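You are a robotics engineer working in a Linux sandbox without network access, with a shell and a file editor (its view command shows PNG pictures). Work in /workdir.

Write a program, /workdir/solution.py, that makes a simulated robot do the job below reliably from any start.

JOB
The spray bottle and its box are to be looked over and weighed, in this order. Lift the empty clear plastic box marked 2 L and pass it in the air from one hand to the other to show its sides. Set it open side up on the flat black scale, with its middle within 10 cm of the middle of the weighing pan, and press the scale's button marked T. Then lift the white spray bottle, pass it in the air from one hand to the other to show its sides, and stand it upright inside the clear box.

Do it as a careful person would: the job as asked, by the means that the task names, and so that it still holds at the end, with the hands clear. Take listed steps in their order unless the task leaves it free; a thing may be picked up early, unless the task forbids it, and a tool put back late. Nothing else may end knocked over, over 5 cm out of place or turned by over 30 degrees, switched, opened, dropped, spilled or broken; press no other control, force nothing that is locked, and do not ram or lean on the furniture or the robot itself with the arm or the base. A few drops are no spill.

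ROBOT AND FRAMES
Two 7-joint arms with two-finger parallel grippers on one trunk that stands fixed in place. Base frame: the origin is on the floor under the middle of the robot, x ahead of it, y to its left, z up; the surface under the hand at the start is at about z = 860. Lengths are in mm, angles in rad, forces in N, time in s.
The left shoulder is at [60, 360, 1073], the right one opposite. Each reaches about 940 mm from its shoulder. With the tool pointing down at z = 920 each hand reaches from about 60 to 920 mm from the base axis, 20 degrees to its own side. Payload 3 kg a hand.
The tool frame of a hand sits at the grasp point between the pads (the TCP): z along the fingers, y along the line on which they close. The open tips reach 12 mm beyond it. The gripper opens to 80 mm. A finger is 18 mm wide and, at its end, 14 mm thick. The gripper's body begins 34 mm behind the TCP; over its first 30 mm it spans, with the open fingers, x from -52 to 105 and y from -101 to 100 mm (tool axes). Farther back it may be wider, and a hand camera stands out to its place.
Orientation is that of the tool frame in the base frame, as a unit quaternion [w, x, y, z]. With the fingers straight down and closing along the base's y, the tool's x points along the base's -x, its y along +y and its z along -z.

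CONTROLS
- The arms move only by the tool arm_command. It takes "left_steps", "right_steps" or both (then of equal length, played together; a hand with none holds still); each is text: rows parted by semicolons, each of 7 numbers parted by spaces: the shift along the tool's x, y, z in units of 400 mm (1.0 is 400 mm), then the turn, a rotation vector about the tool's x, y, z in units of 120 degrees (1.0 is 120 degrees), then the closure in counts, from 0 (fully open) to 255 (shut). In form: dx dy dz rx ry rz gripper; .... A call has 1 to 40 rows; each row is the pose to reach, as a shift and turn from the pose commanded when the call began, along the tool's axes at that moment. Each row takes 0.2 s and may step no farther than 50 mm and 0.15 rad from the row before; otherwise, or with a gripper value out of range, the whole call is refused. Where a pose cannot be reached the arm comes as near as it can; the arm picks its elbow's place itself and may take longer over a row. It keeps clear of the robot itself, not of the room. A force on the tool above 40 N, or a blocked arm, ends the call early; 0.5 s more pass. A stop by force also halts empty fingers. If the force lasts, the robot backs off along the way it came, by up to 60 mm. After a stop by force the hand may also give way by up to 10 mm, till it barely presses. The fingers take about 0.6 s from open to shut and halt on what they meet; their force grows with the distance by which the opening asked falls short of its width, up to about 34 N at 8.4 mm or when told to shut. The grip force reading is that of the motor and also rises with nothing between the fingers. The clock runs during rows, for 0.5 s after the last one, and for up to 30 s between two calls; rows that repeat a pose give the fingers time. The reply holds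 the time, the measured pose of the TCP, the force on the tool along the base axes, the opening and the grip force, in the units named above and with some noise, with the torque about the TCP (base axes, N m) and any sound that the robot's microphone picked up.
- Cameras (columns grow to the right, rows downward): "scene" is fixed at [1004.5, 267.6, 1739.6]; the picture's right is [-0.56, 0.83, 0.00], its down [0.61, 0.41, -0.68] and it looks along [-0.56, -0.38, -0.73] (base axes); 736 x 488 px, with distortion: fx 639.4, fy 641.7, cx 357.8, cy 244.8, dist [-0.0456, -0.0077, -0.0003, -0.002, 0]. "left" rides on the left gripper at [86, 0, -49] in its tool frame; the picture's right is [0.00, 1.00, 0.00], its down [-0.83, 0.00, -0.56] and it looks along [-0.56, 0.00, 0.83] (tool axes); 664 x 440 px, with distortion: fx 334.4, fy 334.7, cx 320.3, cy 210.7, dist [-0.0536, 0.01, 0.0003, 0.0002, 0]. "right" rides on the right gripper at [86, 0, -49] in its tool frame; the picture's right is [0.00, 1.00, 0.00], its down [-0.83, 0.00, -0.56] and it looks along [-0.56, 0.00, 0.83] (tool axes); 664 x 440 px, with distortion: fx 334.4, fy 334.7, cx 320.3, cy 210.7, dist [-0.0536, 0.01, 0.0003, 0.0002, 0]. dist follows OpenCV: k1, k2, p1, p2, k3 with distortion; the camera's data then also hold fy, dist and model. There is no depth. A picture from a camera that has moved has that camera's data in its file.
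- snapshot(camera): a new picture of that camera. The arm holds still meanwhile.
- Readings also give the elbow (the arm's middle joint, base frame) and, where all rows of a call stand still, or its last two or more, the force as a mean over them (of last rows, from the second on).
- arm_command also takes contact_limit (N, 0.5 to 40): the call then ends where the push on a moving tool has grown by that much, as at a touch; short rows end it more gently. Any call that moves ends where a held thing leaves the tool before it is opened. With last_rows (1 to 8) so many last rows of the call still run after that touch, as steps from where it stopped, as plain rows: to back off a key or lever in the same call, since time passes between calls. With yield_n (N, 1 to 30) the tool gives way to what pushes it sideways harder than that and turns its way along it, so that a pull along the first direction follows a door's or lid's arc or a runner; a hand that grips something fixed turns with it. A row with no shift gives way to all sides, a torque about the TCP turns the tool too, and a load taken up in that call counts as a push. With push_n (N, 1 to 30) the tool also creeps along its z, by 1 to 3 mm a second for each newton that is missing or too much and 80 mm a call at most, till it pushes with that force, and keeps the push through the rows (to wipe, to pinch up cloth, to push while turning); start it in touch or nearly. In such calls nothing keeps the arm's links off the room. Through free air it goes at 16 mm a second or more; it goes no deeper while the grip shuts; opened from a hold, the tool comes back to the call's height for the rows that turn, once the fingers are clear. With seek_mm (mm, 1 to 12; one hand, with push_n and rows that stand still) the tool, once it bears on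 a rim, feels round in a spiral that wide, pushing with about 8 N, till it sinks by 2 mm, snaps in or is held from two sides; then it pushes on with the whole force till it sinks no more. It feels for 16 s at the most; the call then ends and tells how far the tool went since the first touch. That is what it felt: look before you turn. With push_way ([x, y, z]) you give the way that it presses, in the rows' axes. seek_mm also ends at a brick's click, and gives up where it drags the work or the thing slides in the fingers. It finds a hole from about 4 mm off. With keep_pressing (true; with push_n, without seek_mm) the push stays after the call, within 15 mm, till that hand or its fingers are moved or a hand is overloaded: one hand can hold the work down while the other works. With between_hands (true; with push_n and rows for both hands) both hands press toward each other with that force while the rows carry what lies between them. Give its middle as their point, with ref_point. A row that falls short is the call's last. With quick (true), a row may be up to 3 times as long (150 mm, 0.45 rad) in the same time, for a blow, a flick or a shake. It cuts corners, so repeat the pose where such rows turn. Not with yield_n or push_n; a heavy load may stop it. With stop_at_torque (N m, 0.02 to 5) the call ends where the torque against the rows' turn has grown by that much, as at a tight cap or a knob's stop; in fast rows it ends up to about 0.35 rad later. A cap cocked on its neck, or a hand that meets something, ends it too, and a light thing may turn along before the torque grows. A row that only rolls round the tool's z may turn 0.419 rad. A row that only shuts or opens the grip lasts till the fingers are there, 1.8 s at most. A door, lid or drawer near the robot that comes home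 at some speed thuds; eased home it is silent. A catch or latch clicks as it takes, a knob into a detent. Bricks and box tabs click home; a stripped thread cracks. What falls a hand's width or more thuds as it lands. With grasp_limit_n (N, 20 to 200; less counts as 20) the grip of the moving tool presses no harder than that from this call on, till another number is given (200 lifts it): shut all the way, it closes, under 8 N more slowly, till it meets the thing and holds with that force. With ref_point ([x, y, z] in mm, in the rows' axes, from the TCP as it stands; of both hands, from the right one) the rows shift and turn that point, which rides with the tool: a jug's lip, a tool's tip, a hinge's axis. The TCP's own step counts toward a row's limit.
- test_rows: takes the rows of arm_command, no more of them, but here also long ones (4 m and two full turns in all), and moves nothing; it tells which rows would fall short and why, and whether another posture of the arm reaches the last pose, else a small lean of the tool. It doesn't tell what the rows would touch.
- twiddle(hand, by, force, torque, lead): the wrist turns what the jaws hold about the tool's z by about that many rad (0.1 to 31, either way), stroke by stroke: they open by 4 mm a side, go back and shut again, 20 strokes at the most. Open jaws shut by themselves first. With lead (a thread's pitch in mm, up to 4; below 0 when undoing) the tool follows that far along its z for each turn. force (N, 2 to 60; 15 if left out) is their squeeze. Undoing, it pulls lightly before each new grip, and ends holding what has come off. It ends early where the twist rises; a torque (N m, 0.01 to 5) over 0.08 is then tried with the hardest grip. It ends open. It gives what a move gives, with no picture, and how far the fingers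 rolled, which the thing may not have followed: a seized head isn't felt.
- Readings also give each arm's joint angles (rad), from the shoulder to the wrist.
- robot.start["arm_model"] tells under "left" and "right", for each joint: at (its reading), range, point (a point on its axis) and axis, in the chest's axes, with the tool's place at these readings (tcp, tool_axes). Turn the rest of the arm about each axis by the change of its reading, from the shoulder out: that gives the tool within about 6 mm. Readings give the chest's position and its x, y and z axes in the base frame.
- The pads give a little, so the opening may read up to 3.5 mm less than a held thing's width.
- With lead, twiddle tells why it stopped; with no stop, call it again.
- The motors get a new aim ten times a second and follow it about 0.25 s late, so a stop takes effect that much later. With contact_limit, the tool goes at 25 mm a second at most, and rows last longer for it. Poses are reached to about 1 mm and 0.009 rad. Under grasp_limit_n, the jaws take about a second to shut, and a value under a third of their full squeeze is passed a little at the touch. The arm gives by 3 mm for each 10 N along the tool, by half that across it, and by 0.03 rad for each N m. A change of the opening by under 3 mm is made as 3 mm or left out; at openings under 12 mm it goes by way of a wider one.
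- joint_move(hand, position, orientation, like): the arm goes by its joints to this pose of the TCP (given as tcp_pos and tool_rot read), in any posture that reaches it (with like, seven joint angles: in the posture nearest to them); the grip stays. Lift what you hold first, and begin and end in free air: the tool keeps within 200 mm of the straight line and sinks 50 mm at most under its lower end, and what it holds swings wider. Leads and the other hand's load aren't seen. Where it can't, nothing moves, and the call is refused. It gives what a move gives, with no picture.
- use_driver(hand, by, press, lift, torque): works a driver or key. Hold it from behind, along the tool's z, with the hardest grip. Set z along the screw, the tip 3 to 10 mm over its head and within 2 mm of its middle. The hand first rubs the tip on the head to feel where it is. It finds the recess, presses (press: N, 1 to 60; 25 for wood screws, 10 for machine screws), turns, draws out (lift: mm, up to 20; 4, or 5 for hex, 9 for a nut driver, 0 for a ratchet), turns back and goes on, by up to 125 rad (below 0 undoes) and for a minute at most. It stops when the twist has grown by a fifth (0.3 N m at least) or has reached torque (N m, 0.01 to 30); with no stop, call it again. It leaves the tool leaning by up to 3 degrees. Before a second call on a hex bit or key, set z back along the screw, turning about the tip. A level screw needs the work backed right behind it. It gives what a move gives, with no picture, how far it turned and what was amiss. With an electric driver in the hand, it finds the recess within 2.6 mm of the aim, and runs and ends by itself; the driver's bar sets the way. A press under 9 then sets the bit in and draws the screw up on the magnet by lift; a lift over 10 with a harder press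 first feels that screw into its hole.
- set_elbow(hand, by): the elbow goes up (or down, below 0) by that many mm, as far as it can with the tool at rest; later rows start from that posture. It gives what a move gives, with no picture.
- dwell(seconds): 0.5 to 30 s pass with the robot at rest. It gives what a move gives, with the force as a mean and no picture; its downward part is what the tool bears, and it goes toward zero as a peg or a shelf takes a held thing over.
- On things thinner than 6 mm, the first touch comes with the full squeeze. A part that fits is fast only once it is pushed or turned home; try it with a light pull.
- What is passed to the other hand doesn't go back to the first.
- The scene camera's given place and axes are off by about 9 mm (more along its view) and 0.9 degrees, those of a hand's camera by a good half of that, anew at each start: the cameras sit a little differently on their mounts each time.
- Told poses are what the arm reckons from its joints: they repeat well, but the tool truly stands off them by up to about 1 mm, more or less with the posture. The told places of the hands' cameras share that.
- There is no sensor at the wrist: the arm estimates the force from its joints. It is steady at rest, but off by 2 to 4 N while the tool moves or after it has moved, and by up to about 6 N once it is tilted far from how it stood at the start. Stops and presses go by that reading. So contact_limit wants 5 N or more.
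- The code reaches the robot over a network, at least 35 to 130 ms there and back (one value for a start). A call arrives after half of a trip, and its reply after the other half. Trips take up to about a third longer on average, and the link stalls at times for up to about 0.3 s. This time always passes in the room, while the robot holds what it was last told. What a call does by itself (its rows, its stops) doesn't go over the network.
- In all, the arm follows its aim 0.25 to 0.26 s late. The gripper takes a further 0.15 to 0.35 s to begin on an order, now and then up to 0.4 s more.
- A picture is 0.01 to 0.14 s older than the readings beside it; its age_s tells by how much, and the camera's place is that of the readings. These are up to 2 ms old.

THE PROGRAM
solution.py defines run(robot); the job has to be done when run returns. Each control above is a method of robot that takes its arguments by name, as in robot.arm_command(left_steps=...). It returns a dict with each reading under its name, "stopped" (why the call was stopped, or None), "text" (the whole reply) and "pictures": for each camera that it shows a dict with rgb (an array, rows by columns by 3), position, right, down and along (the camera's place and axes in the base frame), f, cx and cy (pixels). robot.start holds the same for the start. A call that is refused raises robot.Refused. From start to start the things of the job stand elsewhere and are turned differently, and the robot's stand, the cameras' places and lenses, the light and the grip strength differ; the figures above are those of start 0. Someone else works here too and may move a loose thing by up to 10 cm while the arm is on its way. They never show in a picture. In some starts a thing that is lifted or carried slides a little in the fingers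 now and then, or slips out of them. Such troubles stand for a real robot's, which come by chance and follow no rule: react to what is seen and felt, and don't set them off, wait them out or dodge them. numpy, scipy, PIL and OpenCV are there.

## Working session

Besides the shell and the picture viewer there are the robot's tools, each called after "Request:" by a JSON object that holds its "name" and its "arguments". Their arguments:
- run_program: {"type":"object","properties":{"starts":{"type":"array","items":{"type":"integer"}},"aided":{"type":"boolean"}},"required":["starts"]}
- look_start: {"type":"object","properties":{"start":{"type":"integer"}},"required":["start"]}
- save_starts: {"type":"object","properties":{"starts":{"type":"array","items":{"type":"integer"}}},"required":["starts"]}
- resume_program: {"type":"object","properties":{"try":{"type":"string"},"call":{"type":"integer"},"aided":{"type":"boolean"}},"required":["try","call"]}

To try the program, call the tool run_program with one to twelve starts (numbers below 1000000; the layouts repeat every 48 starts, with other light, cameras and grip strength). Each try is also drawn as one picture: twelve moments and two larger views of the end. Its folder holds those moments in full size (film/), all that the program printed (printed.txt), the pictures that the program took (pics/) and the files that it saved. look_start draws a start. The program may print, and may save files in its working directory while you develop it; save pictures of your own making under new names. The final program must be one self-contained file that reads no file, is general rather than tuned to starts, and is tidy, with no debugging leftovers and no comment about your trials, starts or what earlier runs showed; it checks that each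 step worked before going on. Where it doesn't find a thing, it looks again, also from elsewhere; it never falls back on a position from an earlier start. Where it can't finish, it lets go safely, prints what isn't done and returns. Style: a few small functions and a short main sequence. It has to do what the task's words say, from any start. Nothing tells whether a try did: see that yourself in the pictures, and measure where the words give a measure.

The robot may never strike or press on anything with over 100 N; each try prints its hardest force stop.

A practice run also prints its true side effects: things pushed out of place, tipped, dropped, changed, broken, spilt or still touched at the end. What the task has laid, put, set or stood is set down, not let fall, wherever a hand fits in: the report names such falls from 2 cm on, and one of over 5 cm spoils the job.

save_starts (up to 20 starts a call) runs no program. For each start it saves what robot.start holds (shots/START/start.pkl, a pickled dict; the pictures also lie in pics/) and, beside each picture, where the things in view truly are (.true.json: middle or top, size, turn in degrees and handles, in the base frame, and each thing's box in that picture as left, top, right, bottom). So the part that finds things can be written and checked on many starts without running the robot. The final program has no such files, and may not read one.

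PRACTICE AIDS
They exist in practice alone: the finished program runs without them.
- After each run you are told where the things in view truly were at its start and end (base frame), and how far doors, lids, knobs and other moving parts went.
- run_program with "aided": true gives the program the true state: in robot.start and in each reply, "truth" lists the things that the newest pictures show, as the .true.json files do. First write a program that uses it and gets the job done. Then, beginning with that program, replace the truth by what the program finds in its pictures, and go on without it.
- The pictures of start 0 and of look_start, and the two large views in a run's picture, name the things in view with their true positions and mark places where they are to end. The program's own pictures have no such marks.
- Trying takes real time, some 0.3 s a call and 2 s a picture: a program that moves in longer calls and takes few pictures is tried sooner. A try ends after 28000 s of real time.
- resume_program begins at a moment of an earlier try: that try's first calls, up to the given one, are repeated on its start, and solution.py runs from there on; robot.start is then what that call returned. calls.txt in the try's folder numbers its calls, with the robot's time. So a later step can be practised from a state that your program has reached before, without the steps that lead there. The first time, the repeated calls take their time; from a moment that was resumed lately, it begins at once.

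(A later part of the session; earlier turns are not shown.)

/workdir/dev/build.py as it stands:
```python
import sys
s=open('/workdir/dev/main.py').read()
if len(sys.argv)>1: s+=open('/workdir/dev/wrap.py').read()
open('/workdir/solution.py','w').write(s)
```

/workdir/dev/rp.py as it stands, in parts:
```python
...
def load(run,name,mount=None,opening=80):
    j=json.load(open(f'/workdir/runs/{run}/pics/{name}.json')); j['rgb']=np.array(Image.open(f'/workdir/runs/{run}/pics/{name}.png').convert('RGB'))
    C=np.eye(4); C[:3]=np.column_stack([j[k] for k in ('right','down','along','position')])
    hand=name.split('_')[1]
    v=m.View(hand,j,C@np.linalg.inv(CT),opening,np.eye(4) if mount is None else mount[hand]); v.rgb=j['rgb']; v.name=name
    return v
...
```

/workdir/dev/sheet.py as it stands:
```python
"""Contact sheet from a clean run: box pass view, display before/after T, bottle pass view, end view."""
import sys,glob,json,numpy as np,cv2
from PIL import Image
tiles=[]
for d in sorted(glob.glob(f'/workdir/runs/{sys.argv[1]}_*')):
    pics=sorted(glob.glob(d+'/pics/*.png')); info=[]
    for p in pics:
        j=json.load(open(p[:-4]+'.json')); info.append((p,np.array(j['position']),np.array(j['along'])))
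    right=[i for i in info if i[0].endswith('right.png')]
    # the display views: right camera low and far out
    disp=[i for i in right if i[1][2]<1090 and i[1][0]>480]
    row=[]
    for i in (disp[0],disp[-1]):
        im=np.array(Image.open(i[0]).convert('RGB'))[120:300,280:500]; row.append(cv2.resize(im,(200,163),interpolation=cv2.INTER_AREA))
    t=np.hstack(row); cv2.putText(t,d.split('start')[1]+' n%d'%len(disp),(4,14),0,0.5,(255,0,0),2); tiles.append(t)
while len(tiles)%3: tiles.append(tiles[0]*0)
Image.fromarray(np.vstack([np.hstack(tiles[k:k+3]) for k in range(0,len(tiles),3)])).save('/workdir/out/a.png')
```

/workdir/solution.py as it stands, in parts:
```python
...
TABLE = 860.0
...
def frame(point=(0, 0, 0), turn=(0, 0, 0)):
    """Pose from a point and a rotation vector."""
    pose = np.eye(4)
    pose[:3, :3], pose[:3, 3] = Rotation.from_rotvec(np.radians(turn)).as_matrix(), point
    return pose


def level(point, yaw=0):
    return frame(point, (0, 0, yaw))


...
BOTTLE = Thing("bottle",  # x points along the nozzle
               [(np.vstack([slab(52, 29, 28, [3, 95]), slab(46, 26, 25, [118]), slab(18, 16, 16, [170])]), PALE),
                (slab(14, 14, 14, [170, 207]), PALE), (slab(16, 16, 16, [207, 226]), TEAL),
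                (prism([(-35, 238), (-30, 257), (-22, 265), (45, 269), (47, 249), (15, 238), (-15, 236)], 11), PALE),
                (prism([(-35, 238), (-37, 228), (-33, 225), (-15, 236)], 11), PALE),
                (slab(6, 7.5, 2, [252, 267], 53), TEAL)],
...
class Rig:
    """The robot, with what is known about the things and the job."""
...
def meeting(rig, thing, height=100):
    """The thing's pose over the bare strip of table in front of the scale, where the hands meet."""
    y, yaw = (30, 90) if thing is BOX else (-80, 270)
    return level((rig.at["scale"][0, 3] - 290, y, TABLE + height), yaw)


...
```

View /workdir/out/a.png

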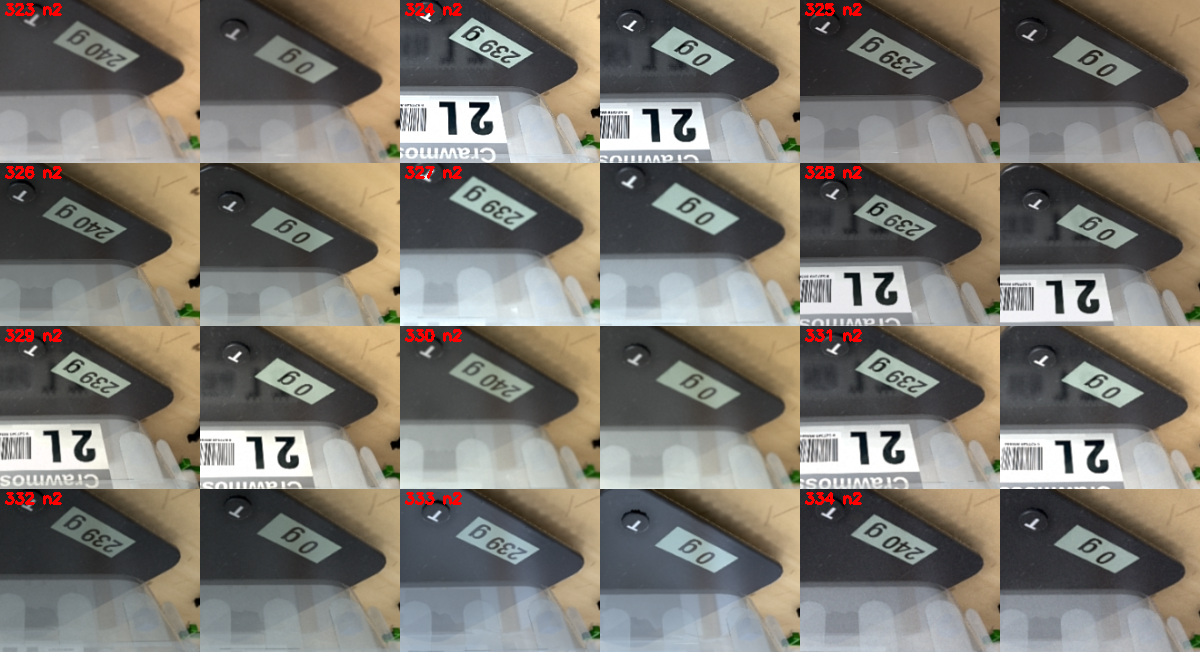

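View /workdir/out/ends.png

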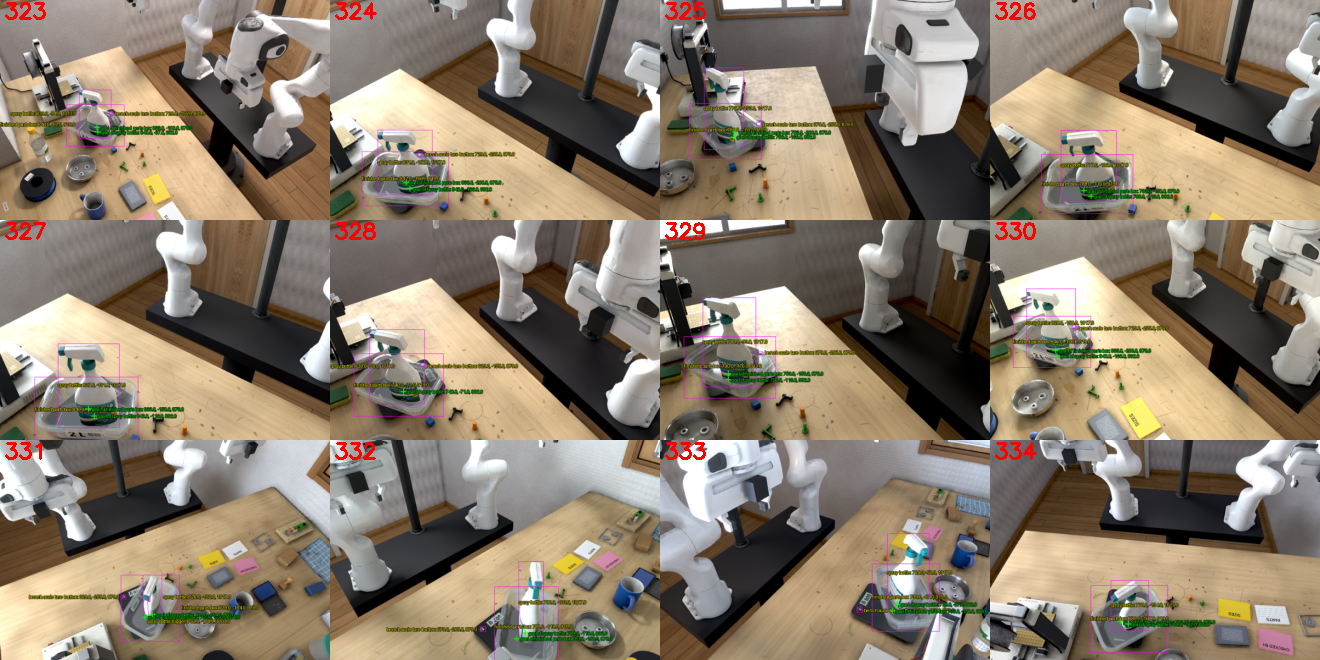

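Request:
{"name": "run_program", "arguments": {"starts": [311,300,287,303,280,316]}}

```text
start 311: the program ran to its end; ended at 239 s after 112 calls; force stops 0; side effects: none; picture: runs/077_start311/film.png
truly, at the start (base frame, mm): finished parts box middle [471.0, 106.0, 901.0], turned 164.0 degrees; bench scale pan top [783.0, -200.0, 878.0], turned -90.0 degrees; bench scale tare button middle [679.0, -255.0, 879.0], slid to -0.0 (shut 0.0, open 2.0); spray bottle middle [588.0, -348.0, 995.0], turned 95.0 degrees; tray top [471.0, 106.0, 864.0], turned 164.0 degrees; spray bottle trigger middle [591.0, -385.0, 1085.0], turned to -0.0 degrees (shut 0.0, open 20.0); filament scrap middle [683.0, -328.0, 861.0], turned -60.0 degrees; thick printed peg middle [655.0, 55.0, 875.0], turned -90.0 degrees; printer file button middle [752.0, -494.0, 889.0], slid to -0.0 (shut 0.0, open 2.0); printed peg middle [670.0, 105.0, 875.0], turned -90.0 degrees; printer heat button middle [752.0, -526.0, 889.0], slid to -0.0 (shut 0.0, open 2.0); printer print button middle [752.0, -558.0, 889.0], slid to -0.0 (shut 0.0, open 2.0); index card middle [680.0, 235.0, 861.0], turned -94.0 degrees; print head middle [891.0, -501.0, 1080.0], slid to 90.0 (shut 0.0, open 100.0); printed hook middle [681.0, -16.0, 864.0], turned -140.0 degrees; printer power switch middle [751.0, -598.0, 888.0], turned to -11.0 degrees (shut -11.0, open 11.0)
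truly, at the end (base frame, mm): finished parts box middle [786.0, -165.0, 919.0], turned -54.0 degrees; bench scale pan top [783.0, -200.0, 878.0], turned -90.0 degrees; bench scale tare button middle [679.0, -255.0, 879.0], slid to -0.0 (shut 0.0, open 2.0); spray bottle middle [779.0, -150.0, 1017.0], turned 133.0 degrees; tray top [786.0, -165.0, 882.0], turned -54.0 degrees
truly, parts that move: bench scale tare button slides from 0 (shut) to 2 (open) mm: -0 at the start, -0 to 2 on the way, -0 at the end; spray bottle trigger turns from 0 (shut) to 20 (open) degrees: -0 at the start, -0 to -0 on the way, -0 at the end; printer file button slides from 0 (shut) to 2 (open) mm: -0 at the start, -0 to -0 on the way, -0 at the end; printer heat button slides from 0 (shut) to 2 (open) mm: -0 at the start, -0 to -0 on the way, -0 at the end; printer print button slides from 0 (shut) to 2 (open) mm: -0 at the start, -0 to -0 on the way, -0 at the end; print head slides from 0 (shut) to 100 (open) mm: 90 at the start, 90 to 90 on the way, 90 at the end; printer power switch turns from -11 (shut) to 11 (open) degrees: -11 at the start, -11 to -11 on the way, -11 at the end; print bed slides from -32 (shut) to 32 (open) mm: 0 at the start, 0 to 0 on the way, 0 at the end
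Done: the bottle stands in the tared box on the scale.

start 300: the program ran to its end; ended at 244 s after 112 calls; force stops 0; side effects: none; picture: runs/077_start300/film.png
truly, at the start (base frame, mm): finished parts box middle [554.0, 184.0, 901.0], turned -112.0 degrees; bench scale pan top [833.0, -150.0, 878.0], turned -90.0 degrees; bench scale tare button middle [729.0, -205.0, 879.0], slid to -0.0 (shut 0.0, open 2.0); spray bottle middle [573.0, -151.0, 995.0], turned 130.0 degrees; tray top [554.0, 184.0, 864.0], turned -112.0 degrees; spray bottle trigger middle [596.0, -179.0, 1085.0], turned to -0.0 degrees (shut 0.0, open 20.0); filament scrap middle [733.0, -278.0, 861.0], turned -60.0 degrees; index card middle [730.0, 285.0, 861.0], turned -94.0 degrees; printed peg middle [720.0, 155.0, 875.0], turned -90.0 degrees; thick printed peg middle [705.0, 105.0, 875.0], turned -90.0 degrees; index card middle [735.0, 435.0, 861.0], turned -87.0 degrees; printer file button middle [802.0, -444.0, 889.0], slid to -0.0 (shut 0.0, open 2.0); printed base plate middle [835.0, 265.0, 866.0], turned -86.0 degrees; printer heat button middle [802.0, -476.0, 889.0], slid to -0.0 (shut 0.0, open 2.0); bench scale middle [815.0, -150.0, 869.0], turned -90.0 degrees; printed hook middle [801.0, 121.0, 864.0], turned -65.0 degrees
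truly, at the end (base frame, mm): finished parts box middle [836.0, -115.0, 919.0], turned -53.0 degrees; bench scale pan top [833.0, -150.0, 878.0], turned -90.0 degrees; bench scale tare button middle [729.0, -205.0, 879.0], slid to -0.0 (shut 0.0, open 2.0); spray bottle middle [827.0, -98.0, 1017.0], turned 136.0 degrees; tray top [836.0, -115.0, 882.0], turned -53.0 degrees
truly, parts that move: bench scale tare button slides from 0 (shut) to 2 (open) mm: -0 at the start, -0 to 2 on the way, -0 at the end; spray bottle trigger turns from 0 (shut) to 20 (open) degrees: -0 at the start, -0 to -0 on the way, -0 at the end; printer file button slides from 0 (shut) to 2 (open) mm: -0 at the start, -0 to -0 on the way, -0 at the end; printer heat button slides from 0 (shut) to 2 (open) mm: -0 at the start, -0 to -0 on the way, -0 at the end; printer print button slides from 0 (shut) to 2 (open) mm: -0 at the start, -0 to -0 on the way, -0 at the end; print head slides from 0 (shut) to 100 (open) mm: 90 at the start, 90 to 90 on the way, 90 at the end; print bed slides from -32 (shut) to 32 (open) mm: 0 at the start, 0 to 0 on the way, 0 at the end; printer spool turns from 0 (shut) to 360 (open) degrees: -0 at the start, -0 to -0 on the way, -0 at the end
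Done: the bottle stands in the tared box on the scale.

start 287: the program ran to its end; ended at 241 s after 113 calls; force stops 0; side effects: none; picture: runs/077_start287/film.png
truly, at the start (base frame, mm): finished parts box middle [418.0, 280.0, 901.0], turned -177.0 degrees; bench scale pan top [733.0, -150.0, 878.0], turned -90.0 degrees; bench scale tare button middle [629.0, -205.0, 879.0], slid to -0.0 (shut 0.0, open 2.0); spray bottle middle [365.0, 83.0, 995.0], turned -40.0 degrees; tray top [418.0, 280.0, 864.0], turned -177.0 degrees; bench scale middle [715.0, -150.0, 869.0], turned -90.0 degrees; filament scrap middle [633.0, -278.0, 861.0], turned -60.0 degrees; print head middle [841.0, -452.0, 1080.0], slid to 90.0 (shut 0.0, open 100.0); index card middle [630.0, 285.0, 861.0], turned -94.0 degrees; index card middle [635.0, 435.0, 861.0], turned -87.0 degrees; printed hook middle [631.0, 34.0, 864.0], turned -140.0 degrees; filament scrap middle [809.0, -252.0, 861.0], turned 20.0 degrees; printed test cube middle [710.0, 15.0, 870.0], turned -75.0 degrees; printer file button middle [702.0, -444.0, 889.0], slid to -0.0 (shut 0.0, open 2.0); printed peg middle [620.0, 155.0, 875.0], turned -90.0 degrees; printed base plate middle [735.0, 265.0, 866.0], turned -86.0 degrees
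truly, at the end (base frame, mm): finished parts box middle [739.0, -119.0, 919.0], turned -54.0 degrees; bench scale pan top [733.0, -150.0, 878.0], turned -90.0 degrees; bench scale tare button middle [629.0, -205.0, 879.0], slid to -0.0 (shut 0.0, open 2.0); spray bottle middle [733.0, -101.0, 1017.0], turned 134.0 degrees; tray top [739.0, -119.0, 882.0], turned -54.0 degrees; spray bottle trigger middle [758.0, -127.0, 1107.0], turned to -0.0 degrees (shut 0.0, open 20.0)
truly, parts that move: bench scale tare button slides from 0 (shut) to 2 (open) mm: -0 at the start, -0 to 2 on the way, -0 at the end; print head slides from 0 (shut) to 100 (open) mm: 90 at the start, 90 to 90 on the way, 90 at the end; printer file button slides from 0 (shut) to 2 (open) mm: -0 at the start, -0 to -0 on the way, -0 at the end; printer heat button slides from 0 (shut) to 2 (open) mm: -0 at the start, -0 to -0 on the way, -0 at the end; print bed slides from -32 (shut) to 32 (open) mm: 0 at the start, 0 to 0 on the way, 0 at the end; printer carriage slides from -55 (shut) to 30 (open) mm: 0 at the start, 0 to 0 on the way, 0 at the end; spray bottle trigger turns from 0 (shut) to 20 (open) degrees: -0 at the start, -0 to -0 on the way, -0 at the end; printer spool turns from 0 (shut) to 360 (open) degrees: -0 at the start, -0 to -0 on the way, -0 at the end
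Done: the bottle stands in the tared box on the scale.

start 303: the program ran to its end; ended at 240 s after 113 calls; force stops 0; side effects: none; picture: runs/077_start303/film.png
truly, at the start (base frame, mm): finished parts box middle [543.0, 239.0, 901.0], turned -64.0 degrees; bench scale pan top [833.0, -200.0, 878.0], turned -90.0 degrees; bench scale tare button middle [729.0, -255.0, 879.0], slid to -0.0 (shut 0.0, open 2.0); spray bottle middle [614.0, -272.0, 995.0], turned 88.0 degrees; tray top [543.0, 239.0, 864.0], turned -64.0 degrees; spray bottle trigger middle [613.0, -308.0, 1085.0], turned to -0.0 degrees (shut 0.0, open 20.0); thick printed peg middle [705.0, 55.0, 875.0], turned -90.0 degrees; printed peg middle [720.0, 105.0, 875.0], turned -90.0 degrees; index card middle [730.0, 235.0, 861.0], turned -94.0 degrees; printed hook middle [731.0, -16.0, 864.0], turned -140.0 degrees; printed hook middle [801.0, 71.0, 864.0], turned -65.0 degrees; printed base plate middle [835.0, 215.0, 866.0], turned -86.0 degrees; printed test cube middle [810.0, -35.0, 870.0], turned -75.0 degrees; index card middle [735.0, 385.0, 861.0], turned -87.0 degrees; filament scrap middle [733.0, -328.0, 861.0], turned -60.0 degrees
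truly, at the end (base frame, mm): finished parts box middle [838.0, -167.0, 919.0], turned -54.0 degrees; bench scale pan top [833.0, -200.0, 878.0], turned -90.0 degrees; bench scale tare button middle [729.0, -255.0, 879.0], slid to -0.0 (shut 0.0, open 2.0); spray bottle middle [829.0, -152.0, 1017.0], turned 134.0 degrees; tray top [838.0, -167.0, 882.0], turned -54.0 degrees
truly, parts that move: bench scale tare button slides from 0 (shut) to 2 (open) mm: -0 at the start, -0 to 2 on the way, -0 at the end; spray bottle trigger turns from 0 (shut) to 20 (open) degrees: -0 at the start, -0 to -0 on the way, -0 at the end; print head slides from 0 (shut) to 100 (open) mm: 90 at the start, 90 to 90 on the way, 90 at the end; printer file button slides from 0 (shut) to 2 (open) mm: -0 at the start, -0 to -0 on the way, -0 at the end; printer heat button slides from 0 (shut) to 2 (open) mm: -0 at the start, -0 to -0 on the way, -0 at the end; printer print button slides from 0 (shut) to 2 (open) mm: -0 at the start, -0 to -0 on the way, -0 at the end; print bed slides from -32 (shut) to 32 (open) mm: 0 at the start, 0 to 0 on the way, 0 at the end; printer power switch turns from -11 (shut) to 11 (open) degrees: -11 at the start, -11 to -11 on the way, -11 at the end
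Done: the bottle stands in the tared box on the scale.

start 280: the program ran to its end; ended at 231 s after 111 calls; force stops 0; side effects: none; picture: runs/077_start280/film.png
truly, at the start (base frame, mm): finished parts box middle [425.0, 220.0, 901.0], turned -85.0 degrees; bench scale pan top [733.0, -100.0, 878.0], turned -90.0 degrees; bench scale tare button middle [629.0, -155.0, 879.0], slid to -0.0 (shut 0.0, open 2.0); spray bottle middle [470.0, -170.0, 995.0], turned 88.0 degrees; tray top [425.0, 220.0, 864.0], turned -85.0 degrees; spray bottle trigger middle [469.0, -207.0, 1085.0], turned to -0.0 degrees (shut 0.0, open 20.0); print head middle [841.0, -401.0, 1080.0], slid to 90.0 (shut 0.0, open 100.0); thick printed peg middle [605.0, 155.0, 875.0], turned -90.0 degrees; printed peg middle [620.0, 205.0, 875.0], turned -90.0 degrees; filament scrap middle [633.0, -228.0, 861.0], turned -60.0 degrees; printer file button middle [702.0, -394.0, 889.0], slid to -0.0 (shut 0.0, open 2.0); index card middle [630.0, 335.0, 861.0], turned -94.0 degrees; printer heat button middle [702.0, -426.0, 889.0], slid to -0.0 (shut 0.0, open 2.0); printer spool middle [908.0, -400.0, 1138.0], turned to -0.0 degrees (shut 0.0, open 360.0); printer print button middle [702.0, -458.0, 889.0], slid to -0.0 (shut 0.0, open 2.0); printed hook middle [631.0, 84.0, 864.0], turned -140.0 degrees
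truly, at the end (base frame, mm): finished parts box middle [742.0, -66.0, 919.0], turned -54.0 degrees; bench scale tare button middle [629.0, -155.0, 879.0], slid to -0.0 (shut 0.0, open 2.0); spray bottle middle [731.0, -49.0, 1017.0], turned 134.0 degrees; tray top [742.0, -66.0, 882.0], turned -54.0 degrees
truly, parts that move: bench scale tare button slides from 0 (shut) to 2 (open) mm: -0 at the start, -0 to 2 on the way, -0 at the end; spray bottle trigger turns from 0 (shut) to 20 (open) degrees: -0 at the start, -0 to -0 on the way, -0 at the end; print head slides from 0 (shut) to 100 (open) mm: 90 at the start, 90 to 90 on the way, 90 at the end; printer file button slides from 0 (shut) to 2 (open) mm: -0 at the start, -0 to -0 on the way, -0 at the end; printer heat button slides from 0 (shut) to 2 (open) mm: -0 at the start, -0 to -0 on the way, -0 at the end; printer spool turns from 0 (shut) to 360 (open) degrees: -0 at the start, -0 to -0 on the way, -0 at the end; printer print button slides from 0 (shut) to 2 (open) mm: -0 at the start, -0 to -0 on the way, -0 at the end; print bed slides from -32 (shut) to 32 (open) mm: 0 at the start, 0 to 0 on the way, 0 at the end
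Done: the bottle stands in the tared box on the scale.

start 316: the program ran to its end; ended at 237 s after 112 calls; force stops 0; side effects: none; picture: runs/077_start316/film.png
truly, at the start (base frame, mm): finished parts box middle [582.0, 277.0, 901.0], turned 85.0 degrees; bench scale pan top [833.0, -150.0, 878.0], turned -90.0 degrees; bench scale tare button middle [729.0, -205.0, 879.0], slid to -0.0 (shut 0.0, open 2.0); spray bottle middle [495.0, -245.0, 995.0], turned -109.0 degrees; tray top [582.0, 277.0, 864.0], turned 85.0 degrees; spray bottle trigger middle [507.0, -210.0, 1085.0], turned to -0.0 degrees (shut 0.0, open 20.0); filament scrap middle [733.0, -278.0, 861.0], turned -60.0 degrees; printer file button middle [802.0, -444.0, 889.0], slid to -0.0 (shut 0.0, open 2.0); print head middle [941.0, -451.0, 1080.0], slid to 90.0 (shut 0.0, open 100.0); printer heat button middle [802.0, -476.0, 889.0], slid to -0.0 (shut 0.0, open 2.0); printer print button middle [802.0, -508.0, 889.0], slid to -0.0 (shut 0.0, open 2.0); bench scale middle [815.0, -150.0, 869.0], turned -90.0 degrees; printer power switch middle [801.0, -548.0, 888.0], turned to -11.0 degrees (shut -11.0, open 11.0); print bed middle [920.0, -450.0, 933.0], slid to 0.0 (shut -32.0, open 32.0); printed peg middle [720.0, 155.0, 875.0], turned -90.0 degrees; thick printed peg middle [705.0, 105.0, 875.0], turned -90.0 degrees
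truly, at the end (base frame, mm): finished parts box middle [839.0, -117.0, 919.0], turned 126.0 degrees; bench scale pan top [833.0, -150.0, 878.0], turned -90.0 degrees; bench scale tare button middle [729.0, -205.0, 879.0], slid to -0.0 (shut 0.0, open 2.0); spray bottle middle [831.0, -100.0, 1017.0], turned 134.0 degrees; tray top [839.0, -117.0, 882.0], turned 126.0 degrees
truly, parts that move: bench scale tare button slides from 0 (shut) to 2 (open) mm: -0 at the start, -0 to 2 on the way, -0 at the end; spray bottle trigger turns from 0 (shut) to 20 (open) degrees: -0 at the start, -0 to -0 on the way, -0 at the end; printer file button slides from 0 (shut) to 2 (open) mm: -0 at the start, -0 to -0 on the way, -0 at the end; print head slides from 0 (shut) to 100 (open) mm: 90 at the start, 90 to 90 on the way, 90 at the end; printer heat button slides from 0 (shut) to 2 (open) mm: -0 at the start, -0 to -0 on the way, -0 at the end; printer print button slides from 0 (shut) to 2 (open) mm: -0 at the start, -0 to -0 on the way, -0 at the end; printer power switch turns from -11 (shut) to 11 (open) degrees: -11 at the start, -11 to -11 on the way, -11 at the end; print bed slides from -32 (shut) to 32 (open) mm: 0 at the start, 0 to 0 on the way, 0 at the end
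Done: the bottle stands in the tared box on the scale.
```

```bash
cd /workdir && python3 dev/sheet.py 077 && cp out/a.png out/s077.png; python3 - <<'EOF'
import pickle, numpy as np
mt=pickle.load(open('/workdir/out/mount_072_start311.pkl','rb'))
open('/workdir/dev/probe311c.py','w').write('''

_i0=Rig.__init__
def _i(rig,robot):
    _i0(rig,robot)
    rig.mount={h:np.array(v) for h,v in %r.items()}
    rig.at['scale']=level((782.8,-200.3,TABLE),0); rig.at['box']=level((772,-179,878),124); rig.at['bottle']=level((520,-600,TABLE),250)
    rig.aside={'right':level((522,-600,TABLE),250),'left':frame((0,300,0))@meeting(rig,BOTTLE,0)}
    rig.closure['right']=255
    rig.done={survey,clear_way,pass_box,set_box}
Rig.__init__=_i
''' % {h:np.round(v,6).tolist() for h,v in mt.items()})
EOF
python3 dev/build.py dev && cat dev/probe311c.py >> solution.py
```

```text
(no output)
```

Request:
{"name": "resume_program", "arguments": {"try": "072_start311", "call": 98}}

```text
start 311: the program ran to its end; ended at 386 s after 73 calls; force stops 0; side effects: none; picture: runs/078_start311/film.png
truly, at the start (base frame, mm): finished parts box middle [471.0, 106.0, 901.0], turned 164.0 degrees; bench scale pan top [783.0, -200.0, 878.0], turned -90.0 degrees; bench scale tare button middle [679.0, -255.0, 879.0], slid to -0.0 (shut 0.0, open 2.0); spray bottle middle [588.0, -348.0, 995.0], turned 95.0 degrees; tray top [471.0, 106.0, 864.0], turned 164.0 degrees; spray bottle trigger middle [591.0, -385.0, 1085.0], turned to -0.0 degrees (shut 0.0, open 20.0); filament scrap middle [683.0, -328.0, 861.0], turned -60.0 degrees; thick printed peg middle [655.0, 55.0, 875.0], turned -90.0 degrees; printer file button middle [752.0, -494.0, 889.0], slid to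 -0.0 (shut 0.0, open 2.0); printed peg middle [670.0, 105.0, 875.0], turned -90.0 degrees; printer heat button middle [752.0, -526.0, 889.0], slid to -0.0 (shut 0.0, open 2.0); printer print button middle [752.0, -558.0, 889.0], slid to -0.0 (shut 0.0, open 2.0); index card middle [680.0, 235.0, 861.0], turned -94.0 degrees; print head middle [891.0, -501.0, 1080.0], slid to 90.0 (shut 0.0, open 100.0); printed hook middle [681.0, -16.0, 864.0], turned -140.0 degrees; printer power switch middle [751.0, -598.0, 888.0], turned to -11.0 degrees (shut -11.0, open 11.0)
truly, at the end (base frame, mm): finished parts box middle [790.0, -169.0, 919.0], turned -56.0 degrees; bench scale pan top [783.0, -200.0, 878.0], turned -90.0 degrees; bench scale tare button middle [679.0, -255.0, 879.0], slid to -0.0 (shut 0.0, open 2.0); spray bottle middle [779.0, -156.0, 1017.0], turned 132.0 degrees; tray top [790.0, -169.0, 882.0], turned -56.0 degrees
truly, parts that move: bench scale tare button slides from 0 (shut) to 2 (open) mm: -0 at the start, -0 to 2 on the way, -0 at the end; spray bottle trigger turns from 0 (shut) to 20 (open) degrees: -0 at the start, -0 to -0 on the way, -0 at the end; printer file button slides from 0 (shut) to 2 (open) mm: -0 at the start, -0 to -0 on the way, -0 at the end; printer heat button slides from 0 (shut) to 2 (open) mm: -0 at the start, -0 to -0 on the way, -0 at the end; printer print button slides from 0 (shut) to 2 (open) mm: -0 at the start, -0 to -0 on the way, -0 at the end; print head slides from 0 (shut) to 100 (open) mm: 90 at the start, 90 to 90 on the way, 90 at the end; printer power switch turns from -11 (shut) to 11 (open) degrees: -11 at the start, -11 to -11 on the way, -11 at the end; print bed slides from -32 (shut)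 to 32 (open) mm: 0 at the start, 0 to 0 on the way, 0 at the end
```

```bash
cd /workdir && cp dev/solution_v19_clean.py solution.py; md5sum solution.py; grep -v "^  [lr] .*[0-9] *$" runs/078_start311/printed.txt | cut -c1-150 | head -50
```

```text
a5a50d23f48f2dcce020e512a457c167  solution.py
STEP press_tare
Trouble while trying to press T: the box leaves no room for the hand at the button
STEP set_box
FIT v0 box (772 -179 878 y124 t0.0) -> (777 -177 878 y124 t0.0) q0.65/0.65  
FIT v1 box (777 -177 878 y124 t0.0) -> (776 -176 878 y124 t0.0) q0.64/0.64  
FIT v2 box (776 -176 878 y124 t0.0) -> (777 -178 878 y124 t0.0) q0.63/0.63  
FIT v4 scale (783 -200 860 y0 t0.0) -> (782 -196 860 y-1 t0.0) q0.45/0.45  
FIT v5 box (788 -169 948 y124 t0.1) -> (787 -168 948 y125 t1.5) q0.57/0.57  
FIT v5 box (788 -169 948 y124 t0.1) -> (787 -167 948 y125 t1.5) q0.57/0.57  
FIT v5 box (788 -169 948 y124 t0.1) -> (787 -167 948 y125 t1.5) q0.58/0.58  
FIT v5 box (764 -186 925 y124 t24.0) -> (786 -167 949 y125 t1.5) q0.56/0.56  
  r 284.4 [ 752 -239  936] e13/0.8 Fz -1.0 op 3.0 q 0.1 0.5 0.1 1.7 0.1 0.7 -2.1 6 stopped in row 17 (right hand): TOUCH
FIT v6 box (788 -168 878 y124 t0.0) -> (788 -167 878 y123 t0.0) q0.61/0.61  
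STEP press_tare
FIT v7 scale (782 -196 860 y-1 t0.0) -> (781 -205 860 y-4 t0.0) q0.53/0.27  
  HEARD : click
FIT v8 scale (781 -205 860 y-4 t0.0) -> (781 -205 860 y-3 t0.0) q0.57/0.29  
STEP pass_bottle
FIT v9 bottle (520 -600 860 y-110 t0.0) -> (521 -599 860 y-110 t0.0) q0.71/0.53  
FIT v10 bottle (521 -599 860 y-110 t0.0) -> (520 -600 860 y-110 t0.0) q0.74/0.60  
FIT v11 bottle (520 -600 860 y-110 t0.0) -> (521 -601 860 y-110 t0.0) q0.67/0.53  
HEAD 0.02 False 18192 
FIT v14 bottle (489 -80 960 y-90 t0.2) -> (489 -80 961 y-90 t0.5) q0.62/0.62  
FIT v14 bottle (489 -80 960 y-90 t0.2) -> (488 -80 961 y-90 t0.4) q0.62/0.62  
FIT v14 bottle (489 -80 960 y-90 t0.2) -> (488 -80 961 y-90 t0.5) q0.61/0.61  
FIT v14 bottle (393 -89 979 y-80 t21.9) -> (403 -34 978 y-80 t21.9) q0.32/0.32  
STEP stand_bottle
FIT v15 box (788 -167 878 y123 t0.0) -> (789 -168 878 y124 t0.0) q0.68/0.68  
FIT v16 bottle (774 -152 997 y-48 t0.4) -> (769 -147 995 y-48 t2.3) q0.73/0.73  
FIT v16 bottle (774 -152 997 y-48 t0.4) -> (769 -147 996 y-48 t2.3) q0.73/0.73  
FIT v16 bottle (774 -152 997 y-48 t0.4) -> (769 -147 996 y-48 t2.3) q0.73/0.73  
FIT v16 bottle (800 -119 999 y-26 t7.8) -> (789 -113 995 y-28 t9.0) q0.55/0.55  
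FIT v16 box (789 -168 878 y124 t0.0) -> (789 -168 878 y123 t0.0) q0.64/0.64  
FIT v17 bottle (774 -152 912 y-48 t0.5) -> (774 -152 912 y-48 t0.5) q0.70/0.70  
FIT v17 bottle (774 -152 912 y-48 t0.5) -> (773 -152 912 y-48 t0.5) q0.70/0.70  
FIT v17 bottle (774 -152 912 y-48 t0.5) -> (773 -152 912 y-48 t0.5) q0.69/0.69  
FIT v17 bottle (798 -121 915 y-25 t7.0) -> (791 -121 906 y-28 t6.7) q0.56/0.56  
  l 371.9 [ 765 -139 1133] e13/0.3 Fz -0.7 op 23.9 q 1.3 0.9 -1.0 1.3 2.1 0.6 -1.5 6 stopped in row 9 (left hand): TOUCH
STEP check_end
FIT v18 bottle (778 -152 882 y-48 t0.0) -> (774 -152 882 y-49 t0.0) q0.64/0.64  
Done: the bottle stands in the tared box on the scale.
                                                                                                                                                      
```

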